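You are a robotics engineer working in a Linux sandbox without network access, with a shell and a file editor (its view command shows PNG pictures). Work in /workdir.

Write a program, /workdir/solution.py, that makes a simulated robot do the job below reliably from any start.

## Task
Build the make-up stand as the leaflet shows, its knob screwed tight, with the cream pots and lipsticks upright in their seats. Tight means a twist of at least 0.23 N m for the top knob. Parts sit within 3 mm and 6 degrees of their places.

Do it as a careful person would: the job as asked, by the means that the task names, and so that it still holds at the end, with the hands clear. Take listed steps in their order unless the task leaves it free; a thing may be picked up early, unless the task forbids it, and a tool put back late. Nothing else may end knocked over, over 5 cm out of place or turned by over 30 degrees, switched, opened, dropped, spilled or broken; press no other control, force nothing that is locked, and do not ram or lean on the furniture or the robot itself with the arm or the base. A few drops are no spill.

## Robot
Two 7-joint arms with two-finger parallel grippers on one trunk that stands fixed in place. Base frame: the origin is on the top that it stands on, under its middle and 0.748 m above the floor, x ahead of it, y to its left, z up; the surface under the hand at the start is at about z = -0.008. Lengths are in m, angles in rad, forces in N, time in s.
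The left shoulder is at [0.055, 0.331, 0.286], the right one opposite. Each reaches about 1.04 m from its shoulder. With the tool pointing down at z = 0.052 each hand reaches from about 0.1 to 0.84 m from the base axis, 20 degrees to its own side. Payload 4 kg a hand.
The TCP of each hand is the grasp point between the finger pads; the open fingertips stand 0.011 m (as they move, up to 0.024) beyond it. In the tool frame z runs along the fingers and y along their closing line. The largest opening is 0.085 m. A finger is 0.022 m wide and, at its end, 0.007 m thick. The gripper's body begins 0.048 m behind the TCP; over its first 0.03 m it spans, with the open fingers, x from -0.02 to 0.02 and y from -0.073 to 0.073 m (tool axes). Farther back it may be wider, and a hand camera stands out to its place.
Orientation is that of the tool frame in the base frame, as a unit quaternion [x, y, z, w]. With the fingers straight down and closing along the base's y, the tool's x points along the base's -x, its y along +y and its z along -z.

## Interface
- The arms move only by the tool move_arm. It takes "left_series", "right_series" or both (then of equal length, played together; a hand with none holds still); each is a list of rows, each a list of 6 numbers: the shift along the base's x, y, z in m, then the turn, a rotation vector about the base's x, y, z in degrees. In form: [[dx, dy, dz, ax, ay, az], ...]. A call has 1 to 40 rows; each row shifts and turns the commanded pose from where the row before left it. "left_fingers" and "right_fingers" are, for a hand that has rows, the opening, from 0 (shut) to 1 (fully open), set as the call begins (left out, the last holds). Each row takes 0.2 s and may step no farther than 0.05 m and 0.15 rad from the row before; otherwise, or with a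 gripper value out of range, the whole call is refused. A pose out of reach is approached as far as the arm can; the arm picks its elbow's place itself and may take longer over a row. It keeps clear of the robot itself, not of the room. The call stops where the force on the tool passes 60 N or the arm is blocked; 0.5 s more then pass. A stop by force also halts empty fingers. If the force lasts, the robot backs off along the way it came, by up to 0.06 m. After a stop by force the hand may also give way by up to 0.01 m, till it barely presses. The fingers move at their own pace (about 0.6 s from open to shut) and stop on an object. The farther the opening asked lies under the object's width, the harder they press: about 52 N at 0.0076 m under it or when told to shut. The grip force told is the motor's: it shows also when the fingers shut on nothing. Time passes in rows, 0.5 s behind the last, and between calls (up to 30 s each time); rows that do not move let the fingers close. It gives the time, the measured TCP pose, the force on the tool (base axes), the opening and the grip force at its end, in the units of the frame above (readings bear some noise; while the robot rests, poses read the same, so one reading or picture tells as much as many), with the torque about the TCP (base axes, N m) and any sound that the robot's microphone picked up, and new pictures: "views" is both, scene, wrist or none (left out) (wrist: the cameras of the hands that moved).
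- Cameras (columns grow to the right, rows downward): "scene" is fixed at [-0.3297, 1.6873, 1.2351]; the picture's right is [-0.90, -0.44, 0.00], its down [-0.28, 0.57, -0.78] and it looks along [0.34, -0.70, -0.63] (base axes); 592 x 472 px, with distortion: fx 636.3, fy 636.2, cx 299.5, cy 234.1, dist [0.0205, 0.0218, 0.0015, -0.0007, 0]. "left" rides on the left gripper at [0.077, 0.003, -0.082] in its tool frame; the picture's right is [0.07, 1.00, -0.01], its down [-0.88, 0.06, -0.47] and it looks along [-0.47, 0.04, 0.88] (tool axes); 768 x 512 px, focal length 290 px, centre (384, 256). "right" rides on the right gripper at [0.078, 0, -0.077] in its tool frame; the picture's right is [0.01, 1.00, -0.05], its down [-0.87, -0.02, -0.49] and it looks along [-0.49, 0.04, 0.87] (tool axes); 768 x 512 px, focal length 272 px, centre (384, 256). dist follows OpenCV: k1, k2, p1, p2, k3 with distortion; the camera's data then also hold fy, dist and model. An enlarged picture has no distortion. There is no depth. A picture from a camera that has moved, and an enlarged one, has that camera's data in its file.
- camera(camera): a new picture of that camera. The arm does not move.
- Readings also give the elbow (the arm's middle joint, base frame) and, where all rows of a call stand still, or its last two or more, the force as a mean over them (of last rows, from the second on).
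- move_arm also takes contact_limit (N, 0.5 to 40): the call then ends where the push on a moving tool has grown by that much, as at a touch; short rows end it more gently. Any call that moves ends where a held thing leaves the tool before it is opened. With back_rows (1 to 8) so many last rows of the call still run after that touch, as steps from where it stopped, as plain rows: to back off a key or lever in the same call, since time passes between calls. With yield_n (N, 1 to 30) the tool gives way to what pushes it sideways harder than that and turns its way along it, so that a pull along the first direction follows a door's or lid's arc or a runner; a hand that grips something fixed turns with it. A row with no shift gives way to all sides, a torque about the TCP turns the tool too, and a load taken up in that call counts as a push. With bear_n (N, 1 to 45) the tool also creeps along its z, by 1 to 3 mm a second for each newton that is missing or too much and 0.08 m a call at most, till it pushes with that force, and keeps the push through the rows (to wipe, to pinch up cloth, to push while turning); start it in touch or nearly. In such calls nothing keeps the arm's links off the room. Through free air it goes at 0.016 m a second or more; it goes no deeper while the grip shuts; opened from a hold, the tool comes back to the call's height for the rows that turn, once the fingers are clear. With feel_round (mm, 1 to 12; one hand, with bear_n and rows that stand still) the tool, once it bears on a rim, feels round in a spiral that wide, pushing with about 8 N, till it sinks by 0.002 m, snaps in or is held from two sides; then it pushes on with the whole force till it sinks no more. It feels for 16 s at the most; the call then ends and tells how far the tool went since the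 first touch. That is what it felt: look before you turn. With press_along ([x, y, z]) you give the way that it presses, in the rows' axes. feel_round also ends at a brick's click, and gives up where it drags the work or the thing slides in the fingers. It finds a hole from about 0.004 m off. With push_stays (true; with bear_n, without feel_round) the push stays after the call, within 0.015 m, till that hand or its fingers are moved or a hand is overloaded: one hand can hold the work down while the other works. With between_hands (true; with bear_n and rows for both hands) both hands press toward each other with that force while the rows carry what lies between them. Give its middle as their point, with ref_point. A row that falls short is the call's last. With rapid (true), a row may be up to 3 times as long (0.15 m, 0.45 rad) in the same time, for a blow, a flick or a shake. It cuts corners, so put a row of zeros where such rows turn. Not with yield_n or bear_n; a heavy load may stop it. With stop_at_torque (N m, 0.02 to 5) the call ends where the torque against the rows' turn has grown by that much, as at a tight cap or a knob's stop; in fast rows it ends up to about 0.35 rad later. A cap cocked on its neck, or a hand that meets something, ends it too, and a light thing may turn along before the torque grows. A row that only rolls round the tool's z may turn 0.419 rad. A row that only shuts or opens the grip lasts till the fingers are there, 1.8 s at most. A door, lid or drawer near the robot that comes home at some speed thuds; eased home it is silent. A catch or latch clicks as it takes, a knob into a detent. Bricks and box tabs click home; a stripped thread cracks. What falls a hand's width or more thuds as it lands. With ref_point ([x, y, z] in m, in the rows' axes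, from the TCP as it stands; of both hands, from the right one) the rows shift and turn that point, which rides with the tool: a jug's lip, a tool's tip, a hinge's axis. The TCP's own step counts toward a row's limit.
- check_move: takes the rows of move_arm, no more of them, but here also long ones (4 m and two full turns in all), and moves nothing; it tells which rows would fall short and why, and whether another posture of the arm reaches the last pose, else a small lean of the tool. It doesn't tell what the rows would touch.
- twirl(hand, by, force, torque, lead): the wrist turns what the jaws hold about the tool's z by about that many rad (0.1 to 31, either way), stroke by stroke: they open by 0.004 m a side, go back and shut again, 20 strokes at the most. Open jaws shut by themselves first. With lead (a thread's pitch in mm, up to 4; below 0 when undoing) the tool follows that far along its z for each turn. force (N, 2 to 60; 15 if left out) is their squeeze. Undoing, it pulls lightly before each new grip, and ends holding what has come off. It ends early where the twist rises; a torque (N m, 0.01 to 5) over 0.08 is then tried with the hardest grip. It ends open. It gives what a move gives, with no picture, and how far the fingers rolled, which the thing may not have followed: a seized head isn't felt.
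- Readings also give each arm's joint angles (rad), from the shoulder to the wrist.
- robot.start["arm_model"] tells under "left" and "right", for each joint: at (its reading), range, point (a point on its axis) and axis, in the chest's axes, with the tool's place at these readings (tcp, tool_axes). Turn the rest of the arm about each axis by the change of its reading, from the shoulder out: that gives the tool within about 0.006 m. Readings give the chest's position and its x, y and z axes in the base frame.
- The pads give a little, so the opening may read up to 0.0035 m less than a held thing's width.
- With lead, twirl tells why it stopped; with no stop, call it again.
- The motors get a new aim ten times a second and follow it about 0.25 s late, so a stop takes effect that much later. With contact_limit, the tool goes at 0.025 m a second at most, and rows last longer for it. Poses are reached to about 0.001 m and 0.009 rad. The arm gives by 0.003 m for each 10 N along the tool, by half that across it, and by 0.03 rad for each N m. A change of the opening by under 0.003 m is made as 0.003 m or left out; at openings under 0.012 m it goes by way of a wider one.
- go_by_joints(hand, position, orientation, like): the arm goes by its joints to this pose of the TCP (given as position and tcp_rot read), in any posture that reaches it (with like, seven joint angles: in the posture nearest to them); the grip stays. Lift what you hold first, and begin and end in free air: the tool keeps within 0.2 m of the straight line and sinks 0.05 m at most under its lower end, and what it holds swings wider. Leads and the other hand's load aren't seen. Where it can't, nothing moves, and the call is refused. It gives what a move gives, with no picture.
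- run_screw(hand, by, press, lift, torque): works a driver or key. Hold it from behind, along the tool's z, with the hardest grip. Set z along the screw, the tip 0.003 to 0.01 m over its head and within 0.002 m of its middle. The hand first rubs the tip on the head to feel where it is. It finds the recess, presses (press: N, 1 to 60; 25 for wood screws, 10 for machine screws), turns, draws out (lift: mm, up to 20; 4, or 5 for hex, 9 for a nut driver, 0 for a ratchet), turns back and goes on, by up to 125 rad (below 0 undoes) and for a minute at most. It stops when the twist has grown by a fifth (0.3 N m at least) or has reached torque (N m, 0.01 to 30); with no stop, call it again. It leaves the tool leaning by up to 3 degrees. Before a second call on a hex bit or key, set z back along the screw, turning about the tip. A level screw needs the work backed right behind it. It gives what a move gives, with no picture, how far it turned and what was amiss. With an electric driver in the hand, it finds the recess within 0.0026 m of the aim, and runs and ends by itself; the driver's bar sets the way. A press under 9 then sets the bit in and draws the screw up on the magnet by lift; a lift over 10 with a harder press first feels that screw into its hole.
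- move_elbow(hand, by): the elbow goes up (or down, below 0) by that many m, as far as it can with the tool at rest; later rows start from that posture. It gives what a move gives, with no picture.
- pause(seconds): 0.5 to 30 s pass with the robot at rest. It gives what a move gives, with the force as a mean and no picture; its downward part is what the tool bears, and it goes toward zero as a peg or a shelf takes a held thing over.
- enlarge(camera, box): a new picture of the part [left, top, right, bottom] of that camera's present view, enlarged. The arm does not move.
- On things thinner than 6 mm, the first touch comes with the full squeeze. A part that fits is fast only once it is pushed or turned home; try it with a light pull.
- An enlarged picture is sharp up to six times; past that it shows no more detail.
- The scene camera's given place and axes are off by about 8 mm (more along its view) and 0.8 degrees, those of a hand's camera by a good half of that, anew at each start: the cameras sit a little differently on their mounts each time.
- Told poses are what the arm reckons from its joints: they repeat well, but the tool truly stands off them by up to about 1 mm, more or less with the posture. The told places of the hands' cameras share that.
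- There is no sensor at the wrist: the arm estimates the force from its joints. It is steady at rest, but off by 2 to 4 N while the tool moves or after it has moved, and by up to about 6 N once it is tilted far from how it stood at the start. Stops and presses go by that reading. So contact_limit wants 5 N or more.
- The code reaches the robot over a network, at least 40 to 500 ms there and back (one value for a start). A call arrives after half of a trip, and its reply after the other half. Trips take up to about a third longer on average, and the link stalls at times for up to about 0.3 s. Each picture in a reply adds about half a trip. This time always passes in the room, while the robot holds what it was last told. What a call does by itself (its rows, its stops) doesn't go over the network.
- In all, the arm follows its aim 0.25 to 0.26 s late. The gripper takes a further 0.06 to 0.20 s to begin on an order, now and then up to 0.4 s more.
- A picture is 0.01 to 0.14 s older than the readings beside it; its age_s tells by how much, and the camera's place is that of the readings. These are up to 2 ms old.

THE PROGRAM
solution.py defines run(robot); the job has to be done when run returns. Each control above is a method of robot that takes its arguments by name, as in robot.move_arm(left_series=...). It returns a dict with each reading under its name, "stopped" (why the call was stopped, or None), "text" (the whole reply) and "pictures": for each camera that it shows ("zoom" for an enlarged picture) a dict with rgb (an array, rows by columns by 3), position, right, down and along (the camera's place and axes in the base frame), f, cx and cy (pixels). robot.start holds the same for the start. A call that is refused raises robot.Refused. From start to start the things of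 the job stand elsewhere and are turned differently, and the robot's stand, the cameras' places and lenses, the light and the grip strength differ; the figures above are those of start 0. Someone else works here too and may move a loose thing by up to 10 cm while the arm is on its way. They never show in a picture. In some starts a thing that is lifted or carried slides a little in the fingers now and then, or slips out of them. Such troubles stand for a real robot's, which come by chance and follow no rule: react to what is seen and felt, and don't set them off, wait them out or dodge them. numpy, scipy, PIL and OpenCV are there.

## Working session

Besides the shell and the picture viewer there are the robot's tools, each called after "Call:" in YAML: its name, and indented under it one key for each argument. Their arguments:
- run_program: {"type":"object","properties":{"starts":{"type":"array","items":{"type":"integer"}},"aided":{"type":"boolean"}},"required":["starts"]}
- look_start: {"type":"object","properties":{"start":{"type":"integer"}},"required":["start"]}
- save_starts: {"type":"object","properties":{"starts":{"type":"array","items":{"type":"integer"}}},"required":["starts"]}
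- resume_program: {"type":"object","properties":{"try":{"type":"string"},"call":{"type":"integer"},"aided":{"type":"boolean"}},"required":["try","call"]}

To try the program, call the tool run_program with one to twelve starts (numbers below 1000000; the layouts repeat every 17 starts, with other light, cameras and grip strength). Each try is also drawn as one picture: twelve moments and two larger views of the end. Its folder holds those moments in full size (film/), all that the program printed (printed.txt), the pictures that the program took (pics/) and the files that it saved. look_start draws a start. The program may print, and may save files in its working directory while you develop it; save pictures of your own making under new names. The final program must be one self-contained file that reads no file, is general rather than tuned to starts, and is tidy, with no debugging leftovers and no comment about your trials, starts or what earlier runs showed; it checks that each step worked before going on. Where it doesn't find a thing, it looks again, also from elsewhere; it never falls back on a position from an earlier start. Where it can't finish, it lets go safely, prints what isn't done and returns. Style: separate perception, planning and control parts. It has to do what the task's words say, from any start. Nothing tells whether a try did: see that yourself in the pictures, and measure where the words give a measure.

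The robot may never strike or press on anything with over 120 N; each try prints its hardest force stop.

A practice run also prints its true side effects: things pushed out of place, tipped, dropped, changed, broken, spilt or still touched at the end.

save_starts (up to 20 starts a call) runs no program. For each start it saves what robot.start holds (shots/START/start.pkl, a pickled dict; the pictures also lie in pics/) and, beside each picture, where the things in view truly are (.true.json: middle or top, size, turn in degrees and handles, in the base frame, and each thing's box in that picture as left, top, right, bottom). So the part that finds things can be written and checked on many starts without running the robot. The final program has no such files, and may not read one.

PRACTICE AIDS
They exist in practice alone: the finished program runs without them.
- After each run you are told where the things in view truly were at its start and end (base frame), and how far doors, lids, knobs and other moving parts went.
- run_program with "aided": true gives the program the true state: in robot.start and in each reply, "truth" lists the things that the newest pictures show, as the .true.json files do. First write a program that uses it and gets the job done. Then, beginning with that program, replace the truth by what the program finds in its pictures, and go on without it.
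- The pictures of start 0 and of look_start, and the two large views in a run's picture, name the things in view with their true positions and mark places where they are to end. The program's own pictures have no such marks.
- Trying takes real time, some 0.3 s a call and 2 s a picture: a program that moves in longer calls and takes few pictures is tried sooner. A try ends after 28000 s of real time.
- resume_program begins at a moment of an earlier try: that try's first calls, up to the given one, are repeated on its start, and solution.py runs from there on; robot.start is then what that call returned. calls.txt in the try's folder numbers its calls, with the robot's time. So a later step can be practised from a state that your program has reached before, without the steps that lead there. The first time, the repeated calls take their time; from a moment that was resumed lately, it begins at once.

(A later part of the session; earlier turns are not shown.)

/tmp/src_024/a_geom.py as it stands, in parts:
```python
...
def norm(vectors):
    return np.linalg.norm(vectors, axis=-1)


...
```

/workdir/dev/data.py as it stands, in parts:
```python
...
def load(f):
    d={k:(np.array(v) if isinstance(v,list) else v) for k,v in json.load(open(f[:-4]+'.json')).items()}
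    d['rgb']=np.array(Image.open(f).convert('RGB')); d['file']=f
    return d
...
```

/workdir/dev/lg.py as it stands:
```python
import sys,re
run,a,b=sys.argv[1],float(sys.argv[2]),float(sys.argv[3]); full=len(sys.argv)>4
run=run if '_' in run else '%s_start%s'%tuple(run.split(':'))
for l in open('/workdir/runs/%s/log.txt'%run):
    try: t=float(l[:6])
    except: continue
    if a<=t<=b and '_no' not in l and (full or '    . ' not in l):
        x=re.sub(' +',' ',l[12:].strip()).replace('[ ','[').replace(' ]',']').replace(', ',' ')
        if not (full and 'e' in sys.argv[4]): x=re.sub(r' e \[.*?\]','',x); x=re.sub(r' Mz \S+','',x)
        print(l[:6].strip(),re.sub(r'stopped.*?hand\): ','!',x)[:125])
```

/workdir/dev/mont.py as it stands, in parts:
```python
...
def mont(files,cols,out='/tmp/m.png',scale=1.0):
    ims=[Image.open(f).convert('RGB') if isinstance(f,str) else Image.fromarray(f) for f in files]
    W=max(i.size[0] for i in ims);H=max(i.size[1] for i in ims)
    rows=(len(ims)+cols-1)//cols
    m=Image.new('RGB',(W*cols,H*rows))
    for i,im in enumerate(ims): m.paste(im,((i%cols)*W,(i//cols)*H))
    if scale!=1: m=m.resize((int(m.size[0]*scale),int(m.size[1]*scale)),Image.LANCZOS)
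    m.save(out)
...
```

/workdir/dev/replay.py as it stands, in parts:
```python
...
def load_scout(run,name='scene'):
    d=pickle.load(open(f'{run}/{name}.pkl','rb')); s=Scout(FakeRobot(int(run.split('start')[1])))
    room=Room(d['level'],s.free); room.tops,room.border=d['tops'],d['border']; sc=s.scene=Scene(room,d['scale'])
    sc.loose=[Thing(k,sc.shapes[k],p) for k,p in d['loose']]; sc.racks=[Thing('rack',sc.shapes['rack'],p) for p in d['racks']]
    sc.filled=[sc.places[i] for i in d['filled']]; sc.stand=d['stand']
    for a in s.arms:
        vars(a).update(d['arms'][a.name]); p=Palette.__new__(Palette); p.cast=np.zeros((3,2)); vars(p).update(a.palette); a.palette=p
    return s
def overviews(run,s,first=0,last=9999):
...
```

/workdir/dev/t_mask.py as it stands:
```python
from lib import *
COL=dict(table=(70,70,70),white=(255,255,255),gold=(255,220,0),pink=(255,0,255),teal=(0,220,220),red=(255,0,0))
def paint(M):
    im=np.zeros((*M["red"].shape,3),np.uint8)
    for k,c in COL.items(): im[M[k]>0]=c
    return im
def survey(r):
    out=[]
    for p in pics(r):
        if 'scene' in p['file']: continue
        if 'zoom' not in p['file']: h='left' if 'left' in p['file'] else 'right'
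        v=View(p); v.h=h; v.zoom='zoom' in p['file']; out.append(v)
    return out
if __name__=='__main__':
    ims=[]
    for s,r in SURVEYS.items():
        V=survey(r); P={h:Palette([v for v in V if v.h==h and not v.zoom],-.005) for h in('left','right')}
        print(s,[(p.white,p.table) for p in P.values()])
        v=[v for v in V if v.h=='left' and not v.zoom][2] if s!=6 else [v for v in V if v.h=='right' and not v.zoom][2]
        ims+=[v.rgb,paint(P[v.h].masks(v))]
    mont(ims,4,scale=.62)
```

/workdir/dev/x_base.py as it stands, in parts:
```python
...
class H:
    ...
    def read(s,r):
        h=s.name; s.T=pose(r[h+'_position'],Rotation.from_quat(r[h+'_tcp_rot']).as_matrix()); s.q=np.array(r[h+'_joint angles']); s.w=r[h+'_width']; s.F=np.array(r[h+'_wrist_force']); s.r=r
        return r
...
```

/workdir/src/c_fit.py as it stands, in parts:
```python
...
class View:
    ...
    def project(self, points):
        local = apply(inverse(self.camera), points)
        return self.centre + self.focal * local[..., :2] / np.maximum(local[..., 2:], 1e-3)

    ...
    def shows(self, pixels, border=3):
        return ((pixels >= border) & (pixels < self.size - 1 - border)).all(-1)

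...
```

Call:
run_program:
  starts: [2,3,4,5,10,11]
  aided: true

```text
start 2: the program ran to its end; ended at 728 s after 449 calls; force stops 0; side effects: none; picture: runs/027_start2/film.png
truly, at the start (base frame, m): stand foot middle [0.227, 0.114, 0.086], turned 70.0 degrees; large tier middle [0.445, 0.51, 0.015], turned -99.0 degrees; small tier middle [0.464, -0.076, 0.015], turned -77.0 degrees; square sleeve middle [0.314, 0.281, 0.039], turned -38.0 degrees; long divider middle [0.213, 0.577, 0.027], turned -3.0 degrees; long divider middle [0.211, 0.54, 0.027], turned -3.0 degrees; long divider middle [0.209, 0.502, 0.027], turned -3.0 degrees; long divider middle [0.207, 0.465, 0.027], turned -3.0 degrees; short divider middle [0.294, -0.039, 0.023], turned -29.0 degrees; short divider middle [0.276, -0.072, 0.023], turned -29.0 degrees; short divider middle [0.258, -0.105, 0.023], turned -29.0 degrees; short divider middle [0.24, -0.138, 0.023], turned -29.0 degrees; cream pot middle [0.303, 0.351, 0.019], turned -108.0 degrees; lipstick middle [0.502, 0.129, 0.037], turned -131.0 degrees; cream pot middle [0.16, 0.398, 0.019], turned 91.0 degrees; lipstick middle [0.398, 0.178, 0.037], turned 149.0 degrees
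truly, at the end (base frame, m): stand foot middle [0.28, 0.12, 0.086], turned 90.0 degrees; large tier middle [0.28, 0.12, 0.034], turned 180.0 degrees; small tier middle [0.464, -0.076, 0.015], turned -77.0 degrees; square sleeve middle [0.314, 0.281, 0.039], turned -38.0 degrees; long divider middle [0.212, 0.576, 0.027], turned -3.0 degrees; long divider middle [0.211, 0.539, 0.027], turned -3.0 degrees; long divider middle [0.338, 0.12, 0.044], turned 0.0 degrees; long divider middle [0.376, 0.272, 0.002], turned -91.0 degrees; short divider middle [0.294, -0.039, 0.023], turned -29.0 degrees; short divider middle [0.276, -0.072, 0.023], turned -29.0 degrees; short divider middle [0.258, -0.105, 0.023], turned -29.0 degrees; short divider middle [0.24, -0.138, 0.023], turned -29.0 degrees; cream pot middle [0.303, 0.351, 0.019], turned -108.0 degrees; lipstick middle [0.502, 0.129, 0.037], turned -131.0 degrees; cream pot middle [0.16, 0.398, 0.019], turned 91.0 degrees; lipstick middle [0.398, 0.178, 0.037], turned 149.0 degrees
Trying again: a foot is no longer where it was.
Trying again: the long divider slipped out of the fingers.
Trying again: the long divider slipped out of the fingers.
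Trying again: a long divider is nowhere to be seen.
Trying again: a long divider is nowhere to be seen.
Trying again: a long divider is nowhere to be seen.
Trying again: a long divider is nowhere to be seen.
Trying again: a long divider is nowhere to be seen.
Not done: 3 x long divider, 4 x pot, 1 x sleeve, 1 x small tier, 4 x short divider, 1 x knob, 4 x lipstick, tightening the knob
t 728 cpu 79 rss 455

start 3: the program ran to its end; ended at 786 s after 504 calls; force stops 0; side effects: none; picture: runs/027_start3/film.png
truly, at the start (base frame, m): stand foot middle [0.264, 0.111, 0.081], turned -16.0 degrees; large tier middle [0.489, 0.365, 0.008], turned -94.0 degrees; small tier middle [0.453, -0.255, 0.008], turned 160.0 degrees; square sleeve middle [0.25, -0.072, 0.032], turned -90.0 degrees; long divider middle [0.264, 0.36, 0.019], turned 15.0 degrees; long divider middle [0.274, 0.322, 0.019], turned 15.0 degrees; long divider middle [0.284, 0.285, 0.019], turned 15.0 degrees; long divider middle [0.293, 0.247, 0.019], turned 15.0 degrees; short divider middle [0.25, -0.156, 0.015], turned 18.0 degrees; short divider middle [0.253, -0.196, 0.015], turned 18.0 degrees; short divider middle [0.274, -0.23, 0.015], turned 18.0 degrees; short divider middle [0.286, -0.267, 0.015], turned 18.0 degrees; cream pot middle [0.468, 0.176, 0.012], turned -96.0 degrees; lipstick middle [0.35, -0.036, 0.03], turned -159.0 degrees; cream pot middle [0.154, 0.305, 0.012], turned -91.0 degrees; lipstick middle [0.409, 0.011, 0.03], turned -59.0 degrees
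truly, at the end (base frame, m): stand foot middle [0.28, 0.08, 0.081], turned -1.0 degrees; large tier middle [0.28, 0.08, 0.027], turned -91.0 degrees; small tier middle [0.453, -0.255, 0.008], turned 160.0 degrees; square sleeve middle [0.25, -0.072, 0.032], turned -90.0 degrees; long divider middle [0.264, 0.359, 0.019], turned 15.0 degrees; long divider middle [0.274, 0.322, 0.019], turned 15.0 degrees; long divider middle [0.269, 0.197, -0.006], turned 12.0 degrees; long divider middle [0.293, 0.25, 0.019], turned 14.0 degrees; short divider middle [0.25, -0.156, 0.015], turned 18.0 degrees; short divider middle [0.253, -0.196, 0.015], turned 18.0 degrees; short divider middle [0.274, -0.23, 0.015], turned 18.0 degrees; short divider middle [0.286, -0.267, 0.015], turned 18.0 degrees; cream pot middle [0.468, 0.176, 0.012], turned -96.0 degrees; lipstick middle [0.35, -0.036, 0.03], turned -159.0 degrees; cream pot middle [0.154, 0.305, 0.012], turned -91.0 degrees; lipstick middle [0.409, 0.011, 0.03], turned -59.0 degrees
Trying again: the long divider slipped out of the fingers.
Trying again: a long divider is nowhere to be seen.
Trying again: a long divider is nowhere to be seen.
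Trying again: a long divider is nowhere to be seen.
Trying again: a long divider is nowhere to be seen.
Trying again: a long divider is nowhere to be seen.
Trying again: a long divider is nowhere to be seen.
Trying again: a long divider is nowhere to be seen.
Not done: 4 x long divider, 4 x pot, 1 x sleeve, 1 x small tier, 4 x short divider, 1 x knob, 4 x lipstick, tightening the knob
t 786 cpu 80 rss 408

start 4: the program ran to its end; ended at 741 s after 520 calls; force stops 0; side effects: none; picture: runs/027_start4/film.png
truly, at the start (base frame, m): stand foot middle [0.311, -0.014, 0.08], turned -73.0 degrees; large tier middle [0.47, 0.3, 0.013], turned -97.0 degrees; small tier middle [0.536, -0.294, 0.013], turned -65.0 degrees; square sleeve middle [0.515, -0.132, 0.035], turned -7.0 degrees; long divider middle [0.38, -0.343, 0.023], turned 159.0 degrees; long divider middle [0.299, 0.284, 0.023], turned -9.0 degrees; long divider middle [0.287, 0.25, 0.023], turned -10.0 degrees; long divider middle [0.305, 0.32, 0.023], turned 171.0 degrees; short divider middle [0.404, -0.276, 0.02], turned -20.0 degrees; short divider middle [0.392, -0.309, 0.02], turned -20.0 degrees; short divider middle [0.289, 0.214, 0.02], turned -8.0 degrees; short divider middle [0.359, -0.373, 0.02], turned -21.0 degrees; cream pot middle [0.18, 0.079, 0.017], turned -48.0 degrees; lipstick middle [0.126, 0.127, 0.033], turned 157.0 degrees; cream pot middle [0.499, -0.067, 0.017], turned -179.0 degrees; lipstick middle [0.229, -0.199, 0.033], turned 141.0 degrees
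truly, at the end (base frame, m): stand foot middle [0.311, -0.014, 0.08], turned -73.0 degrees; large tier middle [0.311, -0.014, 0.03], turned -73.0 degrees; small tier middle [0.536, -0.294, 0.013], turned -65.0 degrees; square sleeve middle [0.515, -0.132, 0.035], turned -7.0 degrees; long divider middle [0.328, -0.066, 0.04], turned 107.0 degrees; long divider middle [0.464, -0.016, 0.0], turned -133.0 degrees; long divider middle [0.364, 0.002, 0.04], turned 17.0 degrees; long divider middle [0.191, 0.298, 0.039], turned 90.0 degrees; short divider middle [0.404, -0.276, 0.02], turned -20.0 degrees; short divider middle [0.392, -0.309, 0.02], turned -20.0 degrees; short divider middle [0.289, 0.214, 0.02], turned -8.0 degrees; short divider middle [0.359, -0.373, 0.02], turned -21.0 degrees; cream pot middle [0.18, 0.079, 0.017], turned -48.0 degrees; lipstick middle [0.126, 0.127, 0.033], turned 157.0 degrees; cream pot middle [0.501, -0.067, 0.017], turned -180.0 degrees; lipstick middle [0.229, -0.199, 0.033], turned 141.0 degrees
Trying again: the long divider slipped out of the fingers.
Trying again: the long divider slipped out of the fingers.
Trying again: the long divider is no longer where it was.
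Trying again: a long divider is nowhere to be seen.
Trying again: a long divider is nowhere to be seen.
Trying again: a long divider is nowhere to be seen.
Trying again: a long divider is nowhere to be seen.
Trying again: a long divider is nowhere to be seen.
Not done: 2 x long divider, 4 x pot, 1 x sleeve, 1 x small tier, 4 x short divider, 1 x knob, 4 x lipstick, tightening the knob
t 741 cpu 80 rss 422

start 5: the program ran to its end; ended at 643 s after 489 calls; force stops 0; side effects: mu long2 was dropped, not set down; picture: runs/027_start5/film.png
truly, at the start (base frame, m): stand foot middle [0.373, 0.157, 0.076], turned -152.0 degrees; large tier middle [0.477, 0.443, 0.007], turned -76.0 degrees; small tier middle [0.456, -0.109, 0.007], turned 178.0 degrees; square sleeve middle [0.162, -0.147, 0.03], turned 87.0 degrees; long divider middle [0.289, 0.497, 0.018], turned -12.0 degrees; long divider middle [0.313, -0.121, 0.018], turned 1.0 degrees; long divider middle [0.273, 0.426, 0.018], turned -15.0 degrees; long divider middle [0.312, -0.193, 0.018], turned 1.0 degrees; short divider middle [0.313, -0.085, 0.014], turned -1.0 degrees; short divider middle [0.312, -0.157, 0.014], turned 179.0 degrees; short divider middle [0.276, 0.462, 0.014], turned 165.0 degrees; short divider middle [0.259, 0.392, 0.014], turned -15.0 degrees; cream pot middle [0.225, -0.004, 0.011], turned -87.0 degrees; lipstick middle [0.21, -0.05, 0.028], turned 83.0 degrees; cream pot middle [0.194, 0.199, 0.011], turned -106.0 degrees; lipstick middle [0.115, -0.104, 0.028], turned 99.0 degrees
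truly, at the end (base frame, m): stand foot middle [0.373, 0.157, 0.076], turned -152.0 degrees; large tier middle [0.373, 0.157, 0.025], turned -62.0 degrees; small tier middle [0.456, -0.109, 0.007], turned 178.0 degrees; square sleeve middle [0.162, -0.147, 0.03], turned 87.0 degrees; long divider middle [0.289, 0.497, 0.018], turned -12.0 degrees; long divider middle [0.313, -0.121, 0.018], turned 1.0 degrees; long divider middle [0.476, -0.007, 0.006], turned -87.0 degrees; long divider middle [0.312, -0.193, 0.018], turned 1.0 degrees; short divider middle [0.313, -0.085, 0.014], turned -1.0 degrees; short divider middle [0.312, -0.157, 0.014], turned 179.0 degrees; short divider middle [0.276, 0.462, 0.014], turned 165.0 degrees; short divider middle [0.259, 0.392, 0.014], turned -15.0 degrees; cream pot middle [0.225, -0.004, 0.011], turned -87.0 degrees; lipstick middle [0.21, -0.05, 0.028], turned 83.0 degrees; cream pot middle [0.194, 0.199, 0.011], turned -106.0 degrees; lipstick middle [0.115, -0.104, 0.028], turned 99.0 degrees
Trying again: the long divider slipped out of the fingers.
Trying again: a long divider is nowhere to be seen.
Trying again: a long divider is nowhere to be seen.
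Trying again: a long divider is nowhere to be seen.
Trying again: a long divider is nowhere to be seen.
Trying again: a long divider is nowhere to be seen.
Trying again: a long divider is nowhere to be seen.
Trying again: a long divider is nowhere to be seen.
Not done: 4 x long divider, 4 x pot, 1 x sleeve, 1 x small tier, 4 x short divider, 1 x knob, 4 x lipstick, tightening the knob
t 642 cpu 77 rss 428

start 10: the program ran to its end; ended at 782 s after 521 calls; force stops 0; side effects: mu long3 was dropped, not set down; picture: runs/027_start10/film.png
truly, at the start (base frame, m): stand foot middle [0.292, 0.115, 0.074], turned -75.0 degrees; large tier middle [0.55, 0.442, 0.008], turned -96.0 degrees; small tier middle [0.427, -0.161, 0.008], turned 117.0 degrees; square sleeve middle [0.117, 0.26, 0.03], turned 179.0 degrees; long divider middle [0.378, 0.451, 0.019], turned -6.0 degrees; long divider middle [0.375, 0.416, 0.019], turned -6.0 degrees; long divider middle [0.137, -0.172, 0.019], turned 147.0 degrees; long divider middle [0.156, -0.142, 0.019], turned -33.0 degrees; short divider middle [0.193, -0.084, 0.015], turned -33.0 degrees; short divider middle [0.18, -0.116, 0.015], turned -34.0 degrees; short divider middle [0.367, 0.347, 0.015], turned -6.0 degrees; short divider middle [0.371, 0.382, 0.015], turned 174.0 degrees; cream pot middle [0.099, 0.141, 0.012], turned 8.0 degrees; lipstick middle [0.443, 0.2, 0.029], turned -1.0 degrees; cream pot middle [0.23, 0.504, 0.012], turned -144.0 degrees; lipstick middle [0.455, 0.101, 0.029], turned 25.0 degrees
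truly, at the end (base frame, m): stand foot middle [0.292, 0.115, 0.074], turned -75.0 degrees; large tier middle [0.292, 0.114, 0.026], turned -165.0 degrees; small tier middle [0.427, -0.161, 0.008], turned 117.0 degrees; square sleeve middle [0.117, 0.26, 0.03], turned 179.0 degrees; long divider middle [0.343, 0.127, 0.035], turned 15.0 degrees; long divider middle [0.425, 0.243, -0.004], turned -170.0 degrees; long divider middle [0.137, -0.171, 0.019], turned 147.0 degrees; long divider middle [0.16, -0.145, 0.009], turned -37.0 degrees; short divider middle [0.193, -0.084, 0.015], turned -33.0 degrees; short divider middle [0.18, -0.116, 0.015], turned -34.0 degrees; short divider middle [0.366, 0.346, 0.015], turned -6.0 degrees; short divider middle [0.37, 0.381, 0.015], turned 174.0 degrees; cream pot middle [0.099, 0.141, 0.012], turned 8.0 degrees; lipstick middle [0.443, 0.2, 0.029], turned -1.0 degrees; cream pot middle [0.23, 0.504, 0.012], turned -144.0 degrees; lipstick middle [0.455, 0.101, 0.029], turned 25.0 degrees
Trying again: the long divider slipped out of the fingers.
Trying again: the long divider slipped out of the fingers.
Trying again: a long divider is nowhere to be seen.
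Trying again: a long divider is nowhere to be seen.
Trying again: a long divider is nowhere to be seen.
Trying again: a long divider is nowhere to be seen.
Trying again: a long divider is nowhere to be seen.
Trying again: a long divider is nowhere to be seen.
Not done: 3 x long divider, 4 x pot, 1 x sleeve, 1 x small tier, 4 x short divider, 1 x knob, 4 x lipstick, tightening the knob
t 782 cpu 82 rss 416

start 11: the program ran to its end; ended at 662 s after 469 calls; force stops 0; side effects: none; picture: runs/027_start11/film.png
truly, at the start (base frame, m): stand foot middle [0.289, -0.036, 0.073], turned -117.0 degrees; large tier middle [0.476, 0.206, 0.007], turned -91.0 degrees; small tier middle [0.547, -0.404, 0.007], turned 80.0 degrees; square sleeve middle [0.324, -0.163, 0.029], turned 176.0 degrees; long divider middle [0.272, -0.342, 0.017], turned -5.0 degrees; long divider middle [0.281, -0.308, 0.017], turned 177.0 degrees; long divider middle [0.311, 0.194, 0.017], turned -5.0 degrees; long divider middle [0.325, 0.263, 0.017], turned -3.0 degrees; short divider middle [0.281, -0.238, 0.014], turned -5.0 degrees; short divider middle [0.278, -0.273, 0.014], turned -5.0 degrees; short divider middle [0.314, 0.229, 0.014], turned 175.0 degrees; short divider middle [0.308, 0.159, 0.014], turned -5.0 degrees; lipstick middle [0.387, -0.158, 0.027], turned -124.0 degrees; cream pot middle [0.424, 0.058, 0.011], turned -46.0 degrees; lipstick middle [0.356, -0.289, 0.027], turned -143.0 degrees; cream pot middle [0.44, -0.161, 0.011], turned 123.0 degrees
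truly, at the end (base frame, m): stand foot middle [0.288, -0.037, 0.073], turned -117.0 degrees; large tier middle [0.288, -0.037, 0.024], turned -117.0 degrees; small tier middle [0.547, -0.404, 0.007], turned 80.0 degrees; square sleeve middle [0.324, -0.163, 0.029], turned 176.0 degrees; long divider middle [0.321, -0.354, 0.002], turned 2.0 degrees; long divider middle [0.28, -0.308, 0.017], turned 176.0 degrees; long divider middle [0.311, 0.194, 0.017], turned -5.0 degrees; long divider middle [0.325, 0.263, 0.017], turned -3.0 degrees; short divider middle [0.281, -0.238, 0.014], turned -5.0 degrees; short divider middle [0.278, -0.273, 0.014], turned -5.0 degrees; short divider middle [0.314, 0.229, 0.014], turned 175.0 degrees; short divider middle [0.308, 0.159, 0.014], turned -5.0 degrees; cream pot middle [0.099, 0.131, 0.011], turned 155.0 degrees; lipstick middle [0.387, -0.158, 0.027], turned -124.0 degrees; cream pot middle [0.424, 0.058, 0.011], turned -46.0 degrees; lipstick middle [0.356, -0.289, 0.027], turned -143.0 degrees
Trying again: the long divider slipped out of the fingers.
Trying again: a long divider is nowhere to be seen.
Trying again: a long divider is nowhere to be seen.
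Trying again: a long divider is nowhere to be seen.
Trying again: a long divider is nowhere to be seen.
Trying again: a long divider is nowhere to be seen.
Trying again: a long divider is nowhere to be seen.
Trying again: a long divider is nowhere to be seen.
Not done: 4 x long divider, 4 x pot, 1 x sleeve, 1 x small tier, 4 x short divider, 1 x knob, 4 x lipstick, tightening the knob
t 662 cpu 74 rss 432
```

```bash
cd /workdir/dev; sort -k2 -n /tmp/mem.log | tail -1; cat > drops.py <<'EOF'
from replay import *
CASES={'027_start2':('trouble3',(0.376,0.272,0.002)),'027_start3':('trouble1',(0.269,0.197,-0.006)),'027_start4':('trouble3',(0.191,0.298,0.039)),'027_start5':('trouble1',(0.476,-0.007,0.006)),'027_start10':('trouble2',(0.16,-0.145,0.009)),'027_start11':('trouble1',(0.321,-0.354,0.002))}
def case(r,name=None):
    run='/workdir/runs/'+r; name=name or CASES[r][0]; s=load_scout(run,name); k=int(name[7:])
    T=[float(l[:6]) for l in open(run+'/log.txt') if 'TROUBLE' in l]+[1e9]
    num=[int(os.path.basename(j).split('_')[0]) for j in glob.glob(run+'/pics/*.json') if 'true' not in j and T[k-1]<json.load(open(j)).get('time_s',0)<T[k]+3]
    return s,overviews(run,s,min(num)-1,max(num)+1)
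if __name__=='__main__':
    ims=[]
    for r,(n,p) in CASES.items():
        s,V=case(r); p=np.array(p); W=sorted([v for v in V if v.enlarged and v.shows(v.project(p),30)],key=lambda v:norm(v.eye-p))[:1]
        for v in W:
            c=v.project(p).astype(int)+100; ims+=[np.pad(x,((100,100),(100,100),(0,0)))[c[1]-100:c[1]+100,c[0]-100:c[0]+100] for x in (v.rgb,paint(v.masks))]
        print(r,len(V),sum(v.enlarged and v.shows(v.project(p),30) for v in V))
    mont(ims[::2]+ims[1::2],6,scale=1.1)
EOF
ls ../runs/027_start2/pics | tail -4; cat ../runs/027_start2/pics/$(ls ../runs/027_start2/pics | grep json | tail -1)
```

```text
23:19:06 2514
493_left.json
493_left.png
494_zoom.json
494_zoom.png
{"position": [0.35, 0.0503, 0.4398], "right": [-0.8446, 0.5352, 0.0112], "down": [0.5186, 0.8129, 0.2649], "along": [0.1327, 0.2295, -0.9643], "f": 477.2, "cx": 384.0, "cy": 450.9, "age_s": 0.088}
```

```bash
cd /workdir/dev; sed -n '20,21p' ../runs/027_start2/calls.txt | cut -c1-120; python - <<'EOF'
import re
s=open('drops.py').read()
s=re.sub(r"    num=.*\n","    num=[int(m.group(1)) for m in (re.match(r'\\\\D*(\\\\d+).*?([\\\\d.]+) s',l) for l in open(run+'/calls.txt')) if m and T[k-1]<float(m.group(2))<T[k]+3]\n",s).replace('from replay import *','from replay import *\nimport re')
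open('drops.py','w').write(s)
EOF
python drops.py; python lg.py 027:4 290 400 f | grep -A28 "lean 4" | cut -c1-100
```

```text
20 45.6 s go_by_joints
21 48.8 s go_by_joints
027_start2 4 1
027_start3 14 5
027_start4 6 3
027_start5 12 2
027_start10 14 2
027_start11 14 5
```

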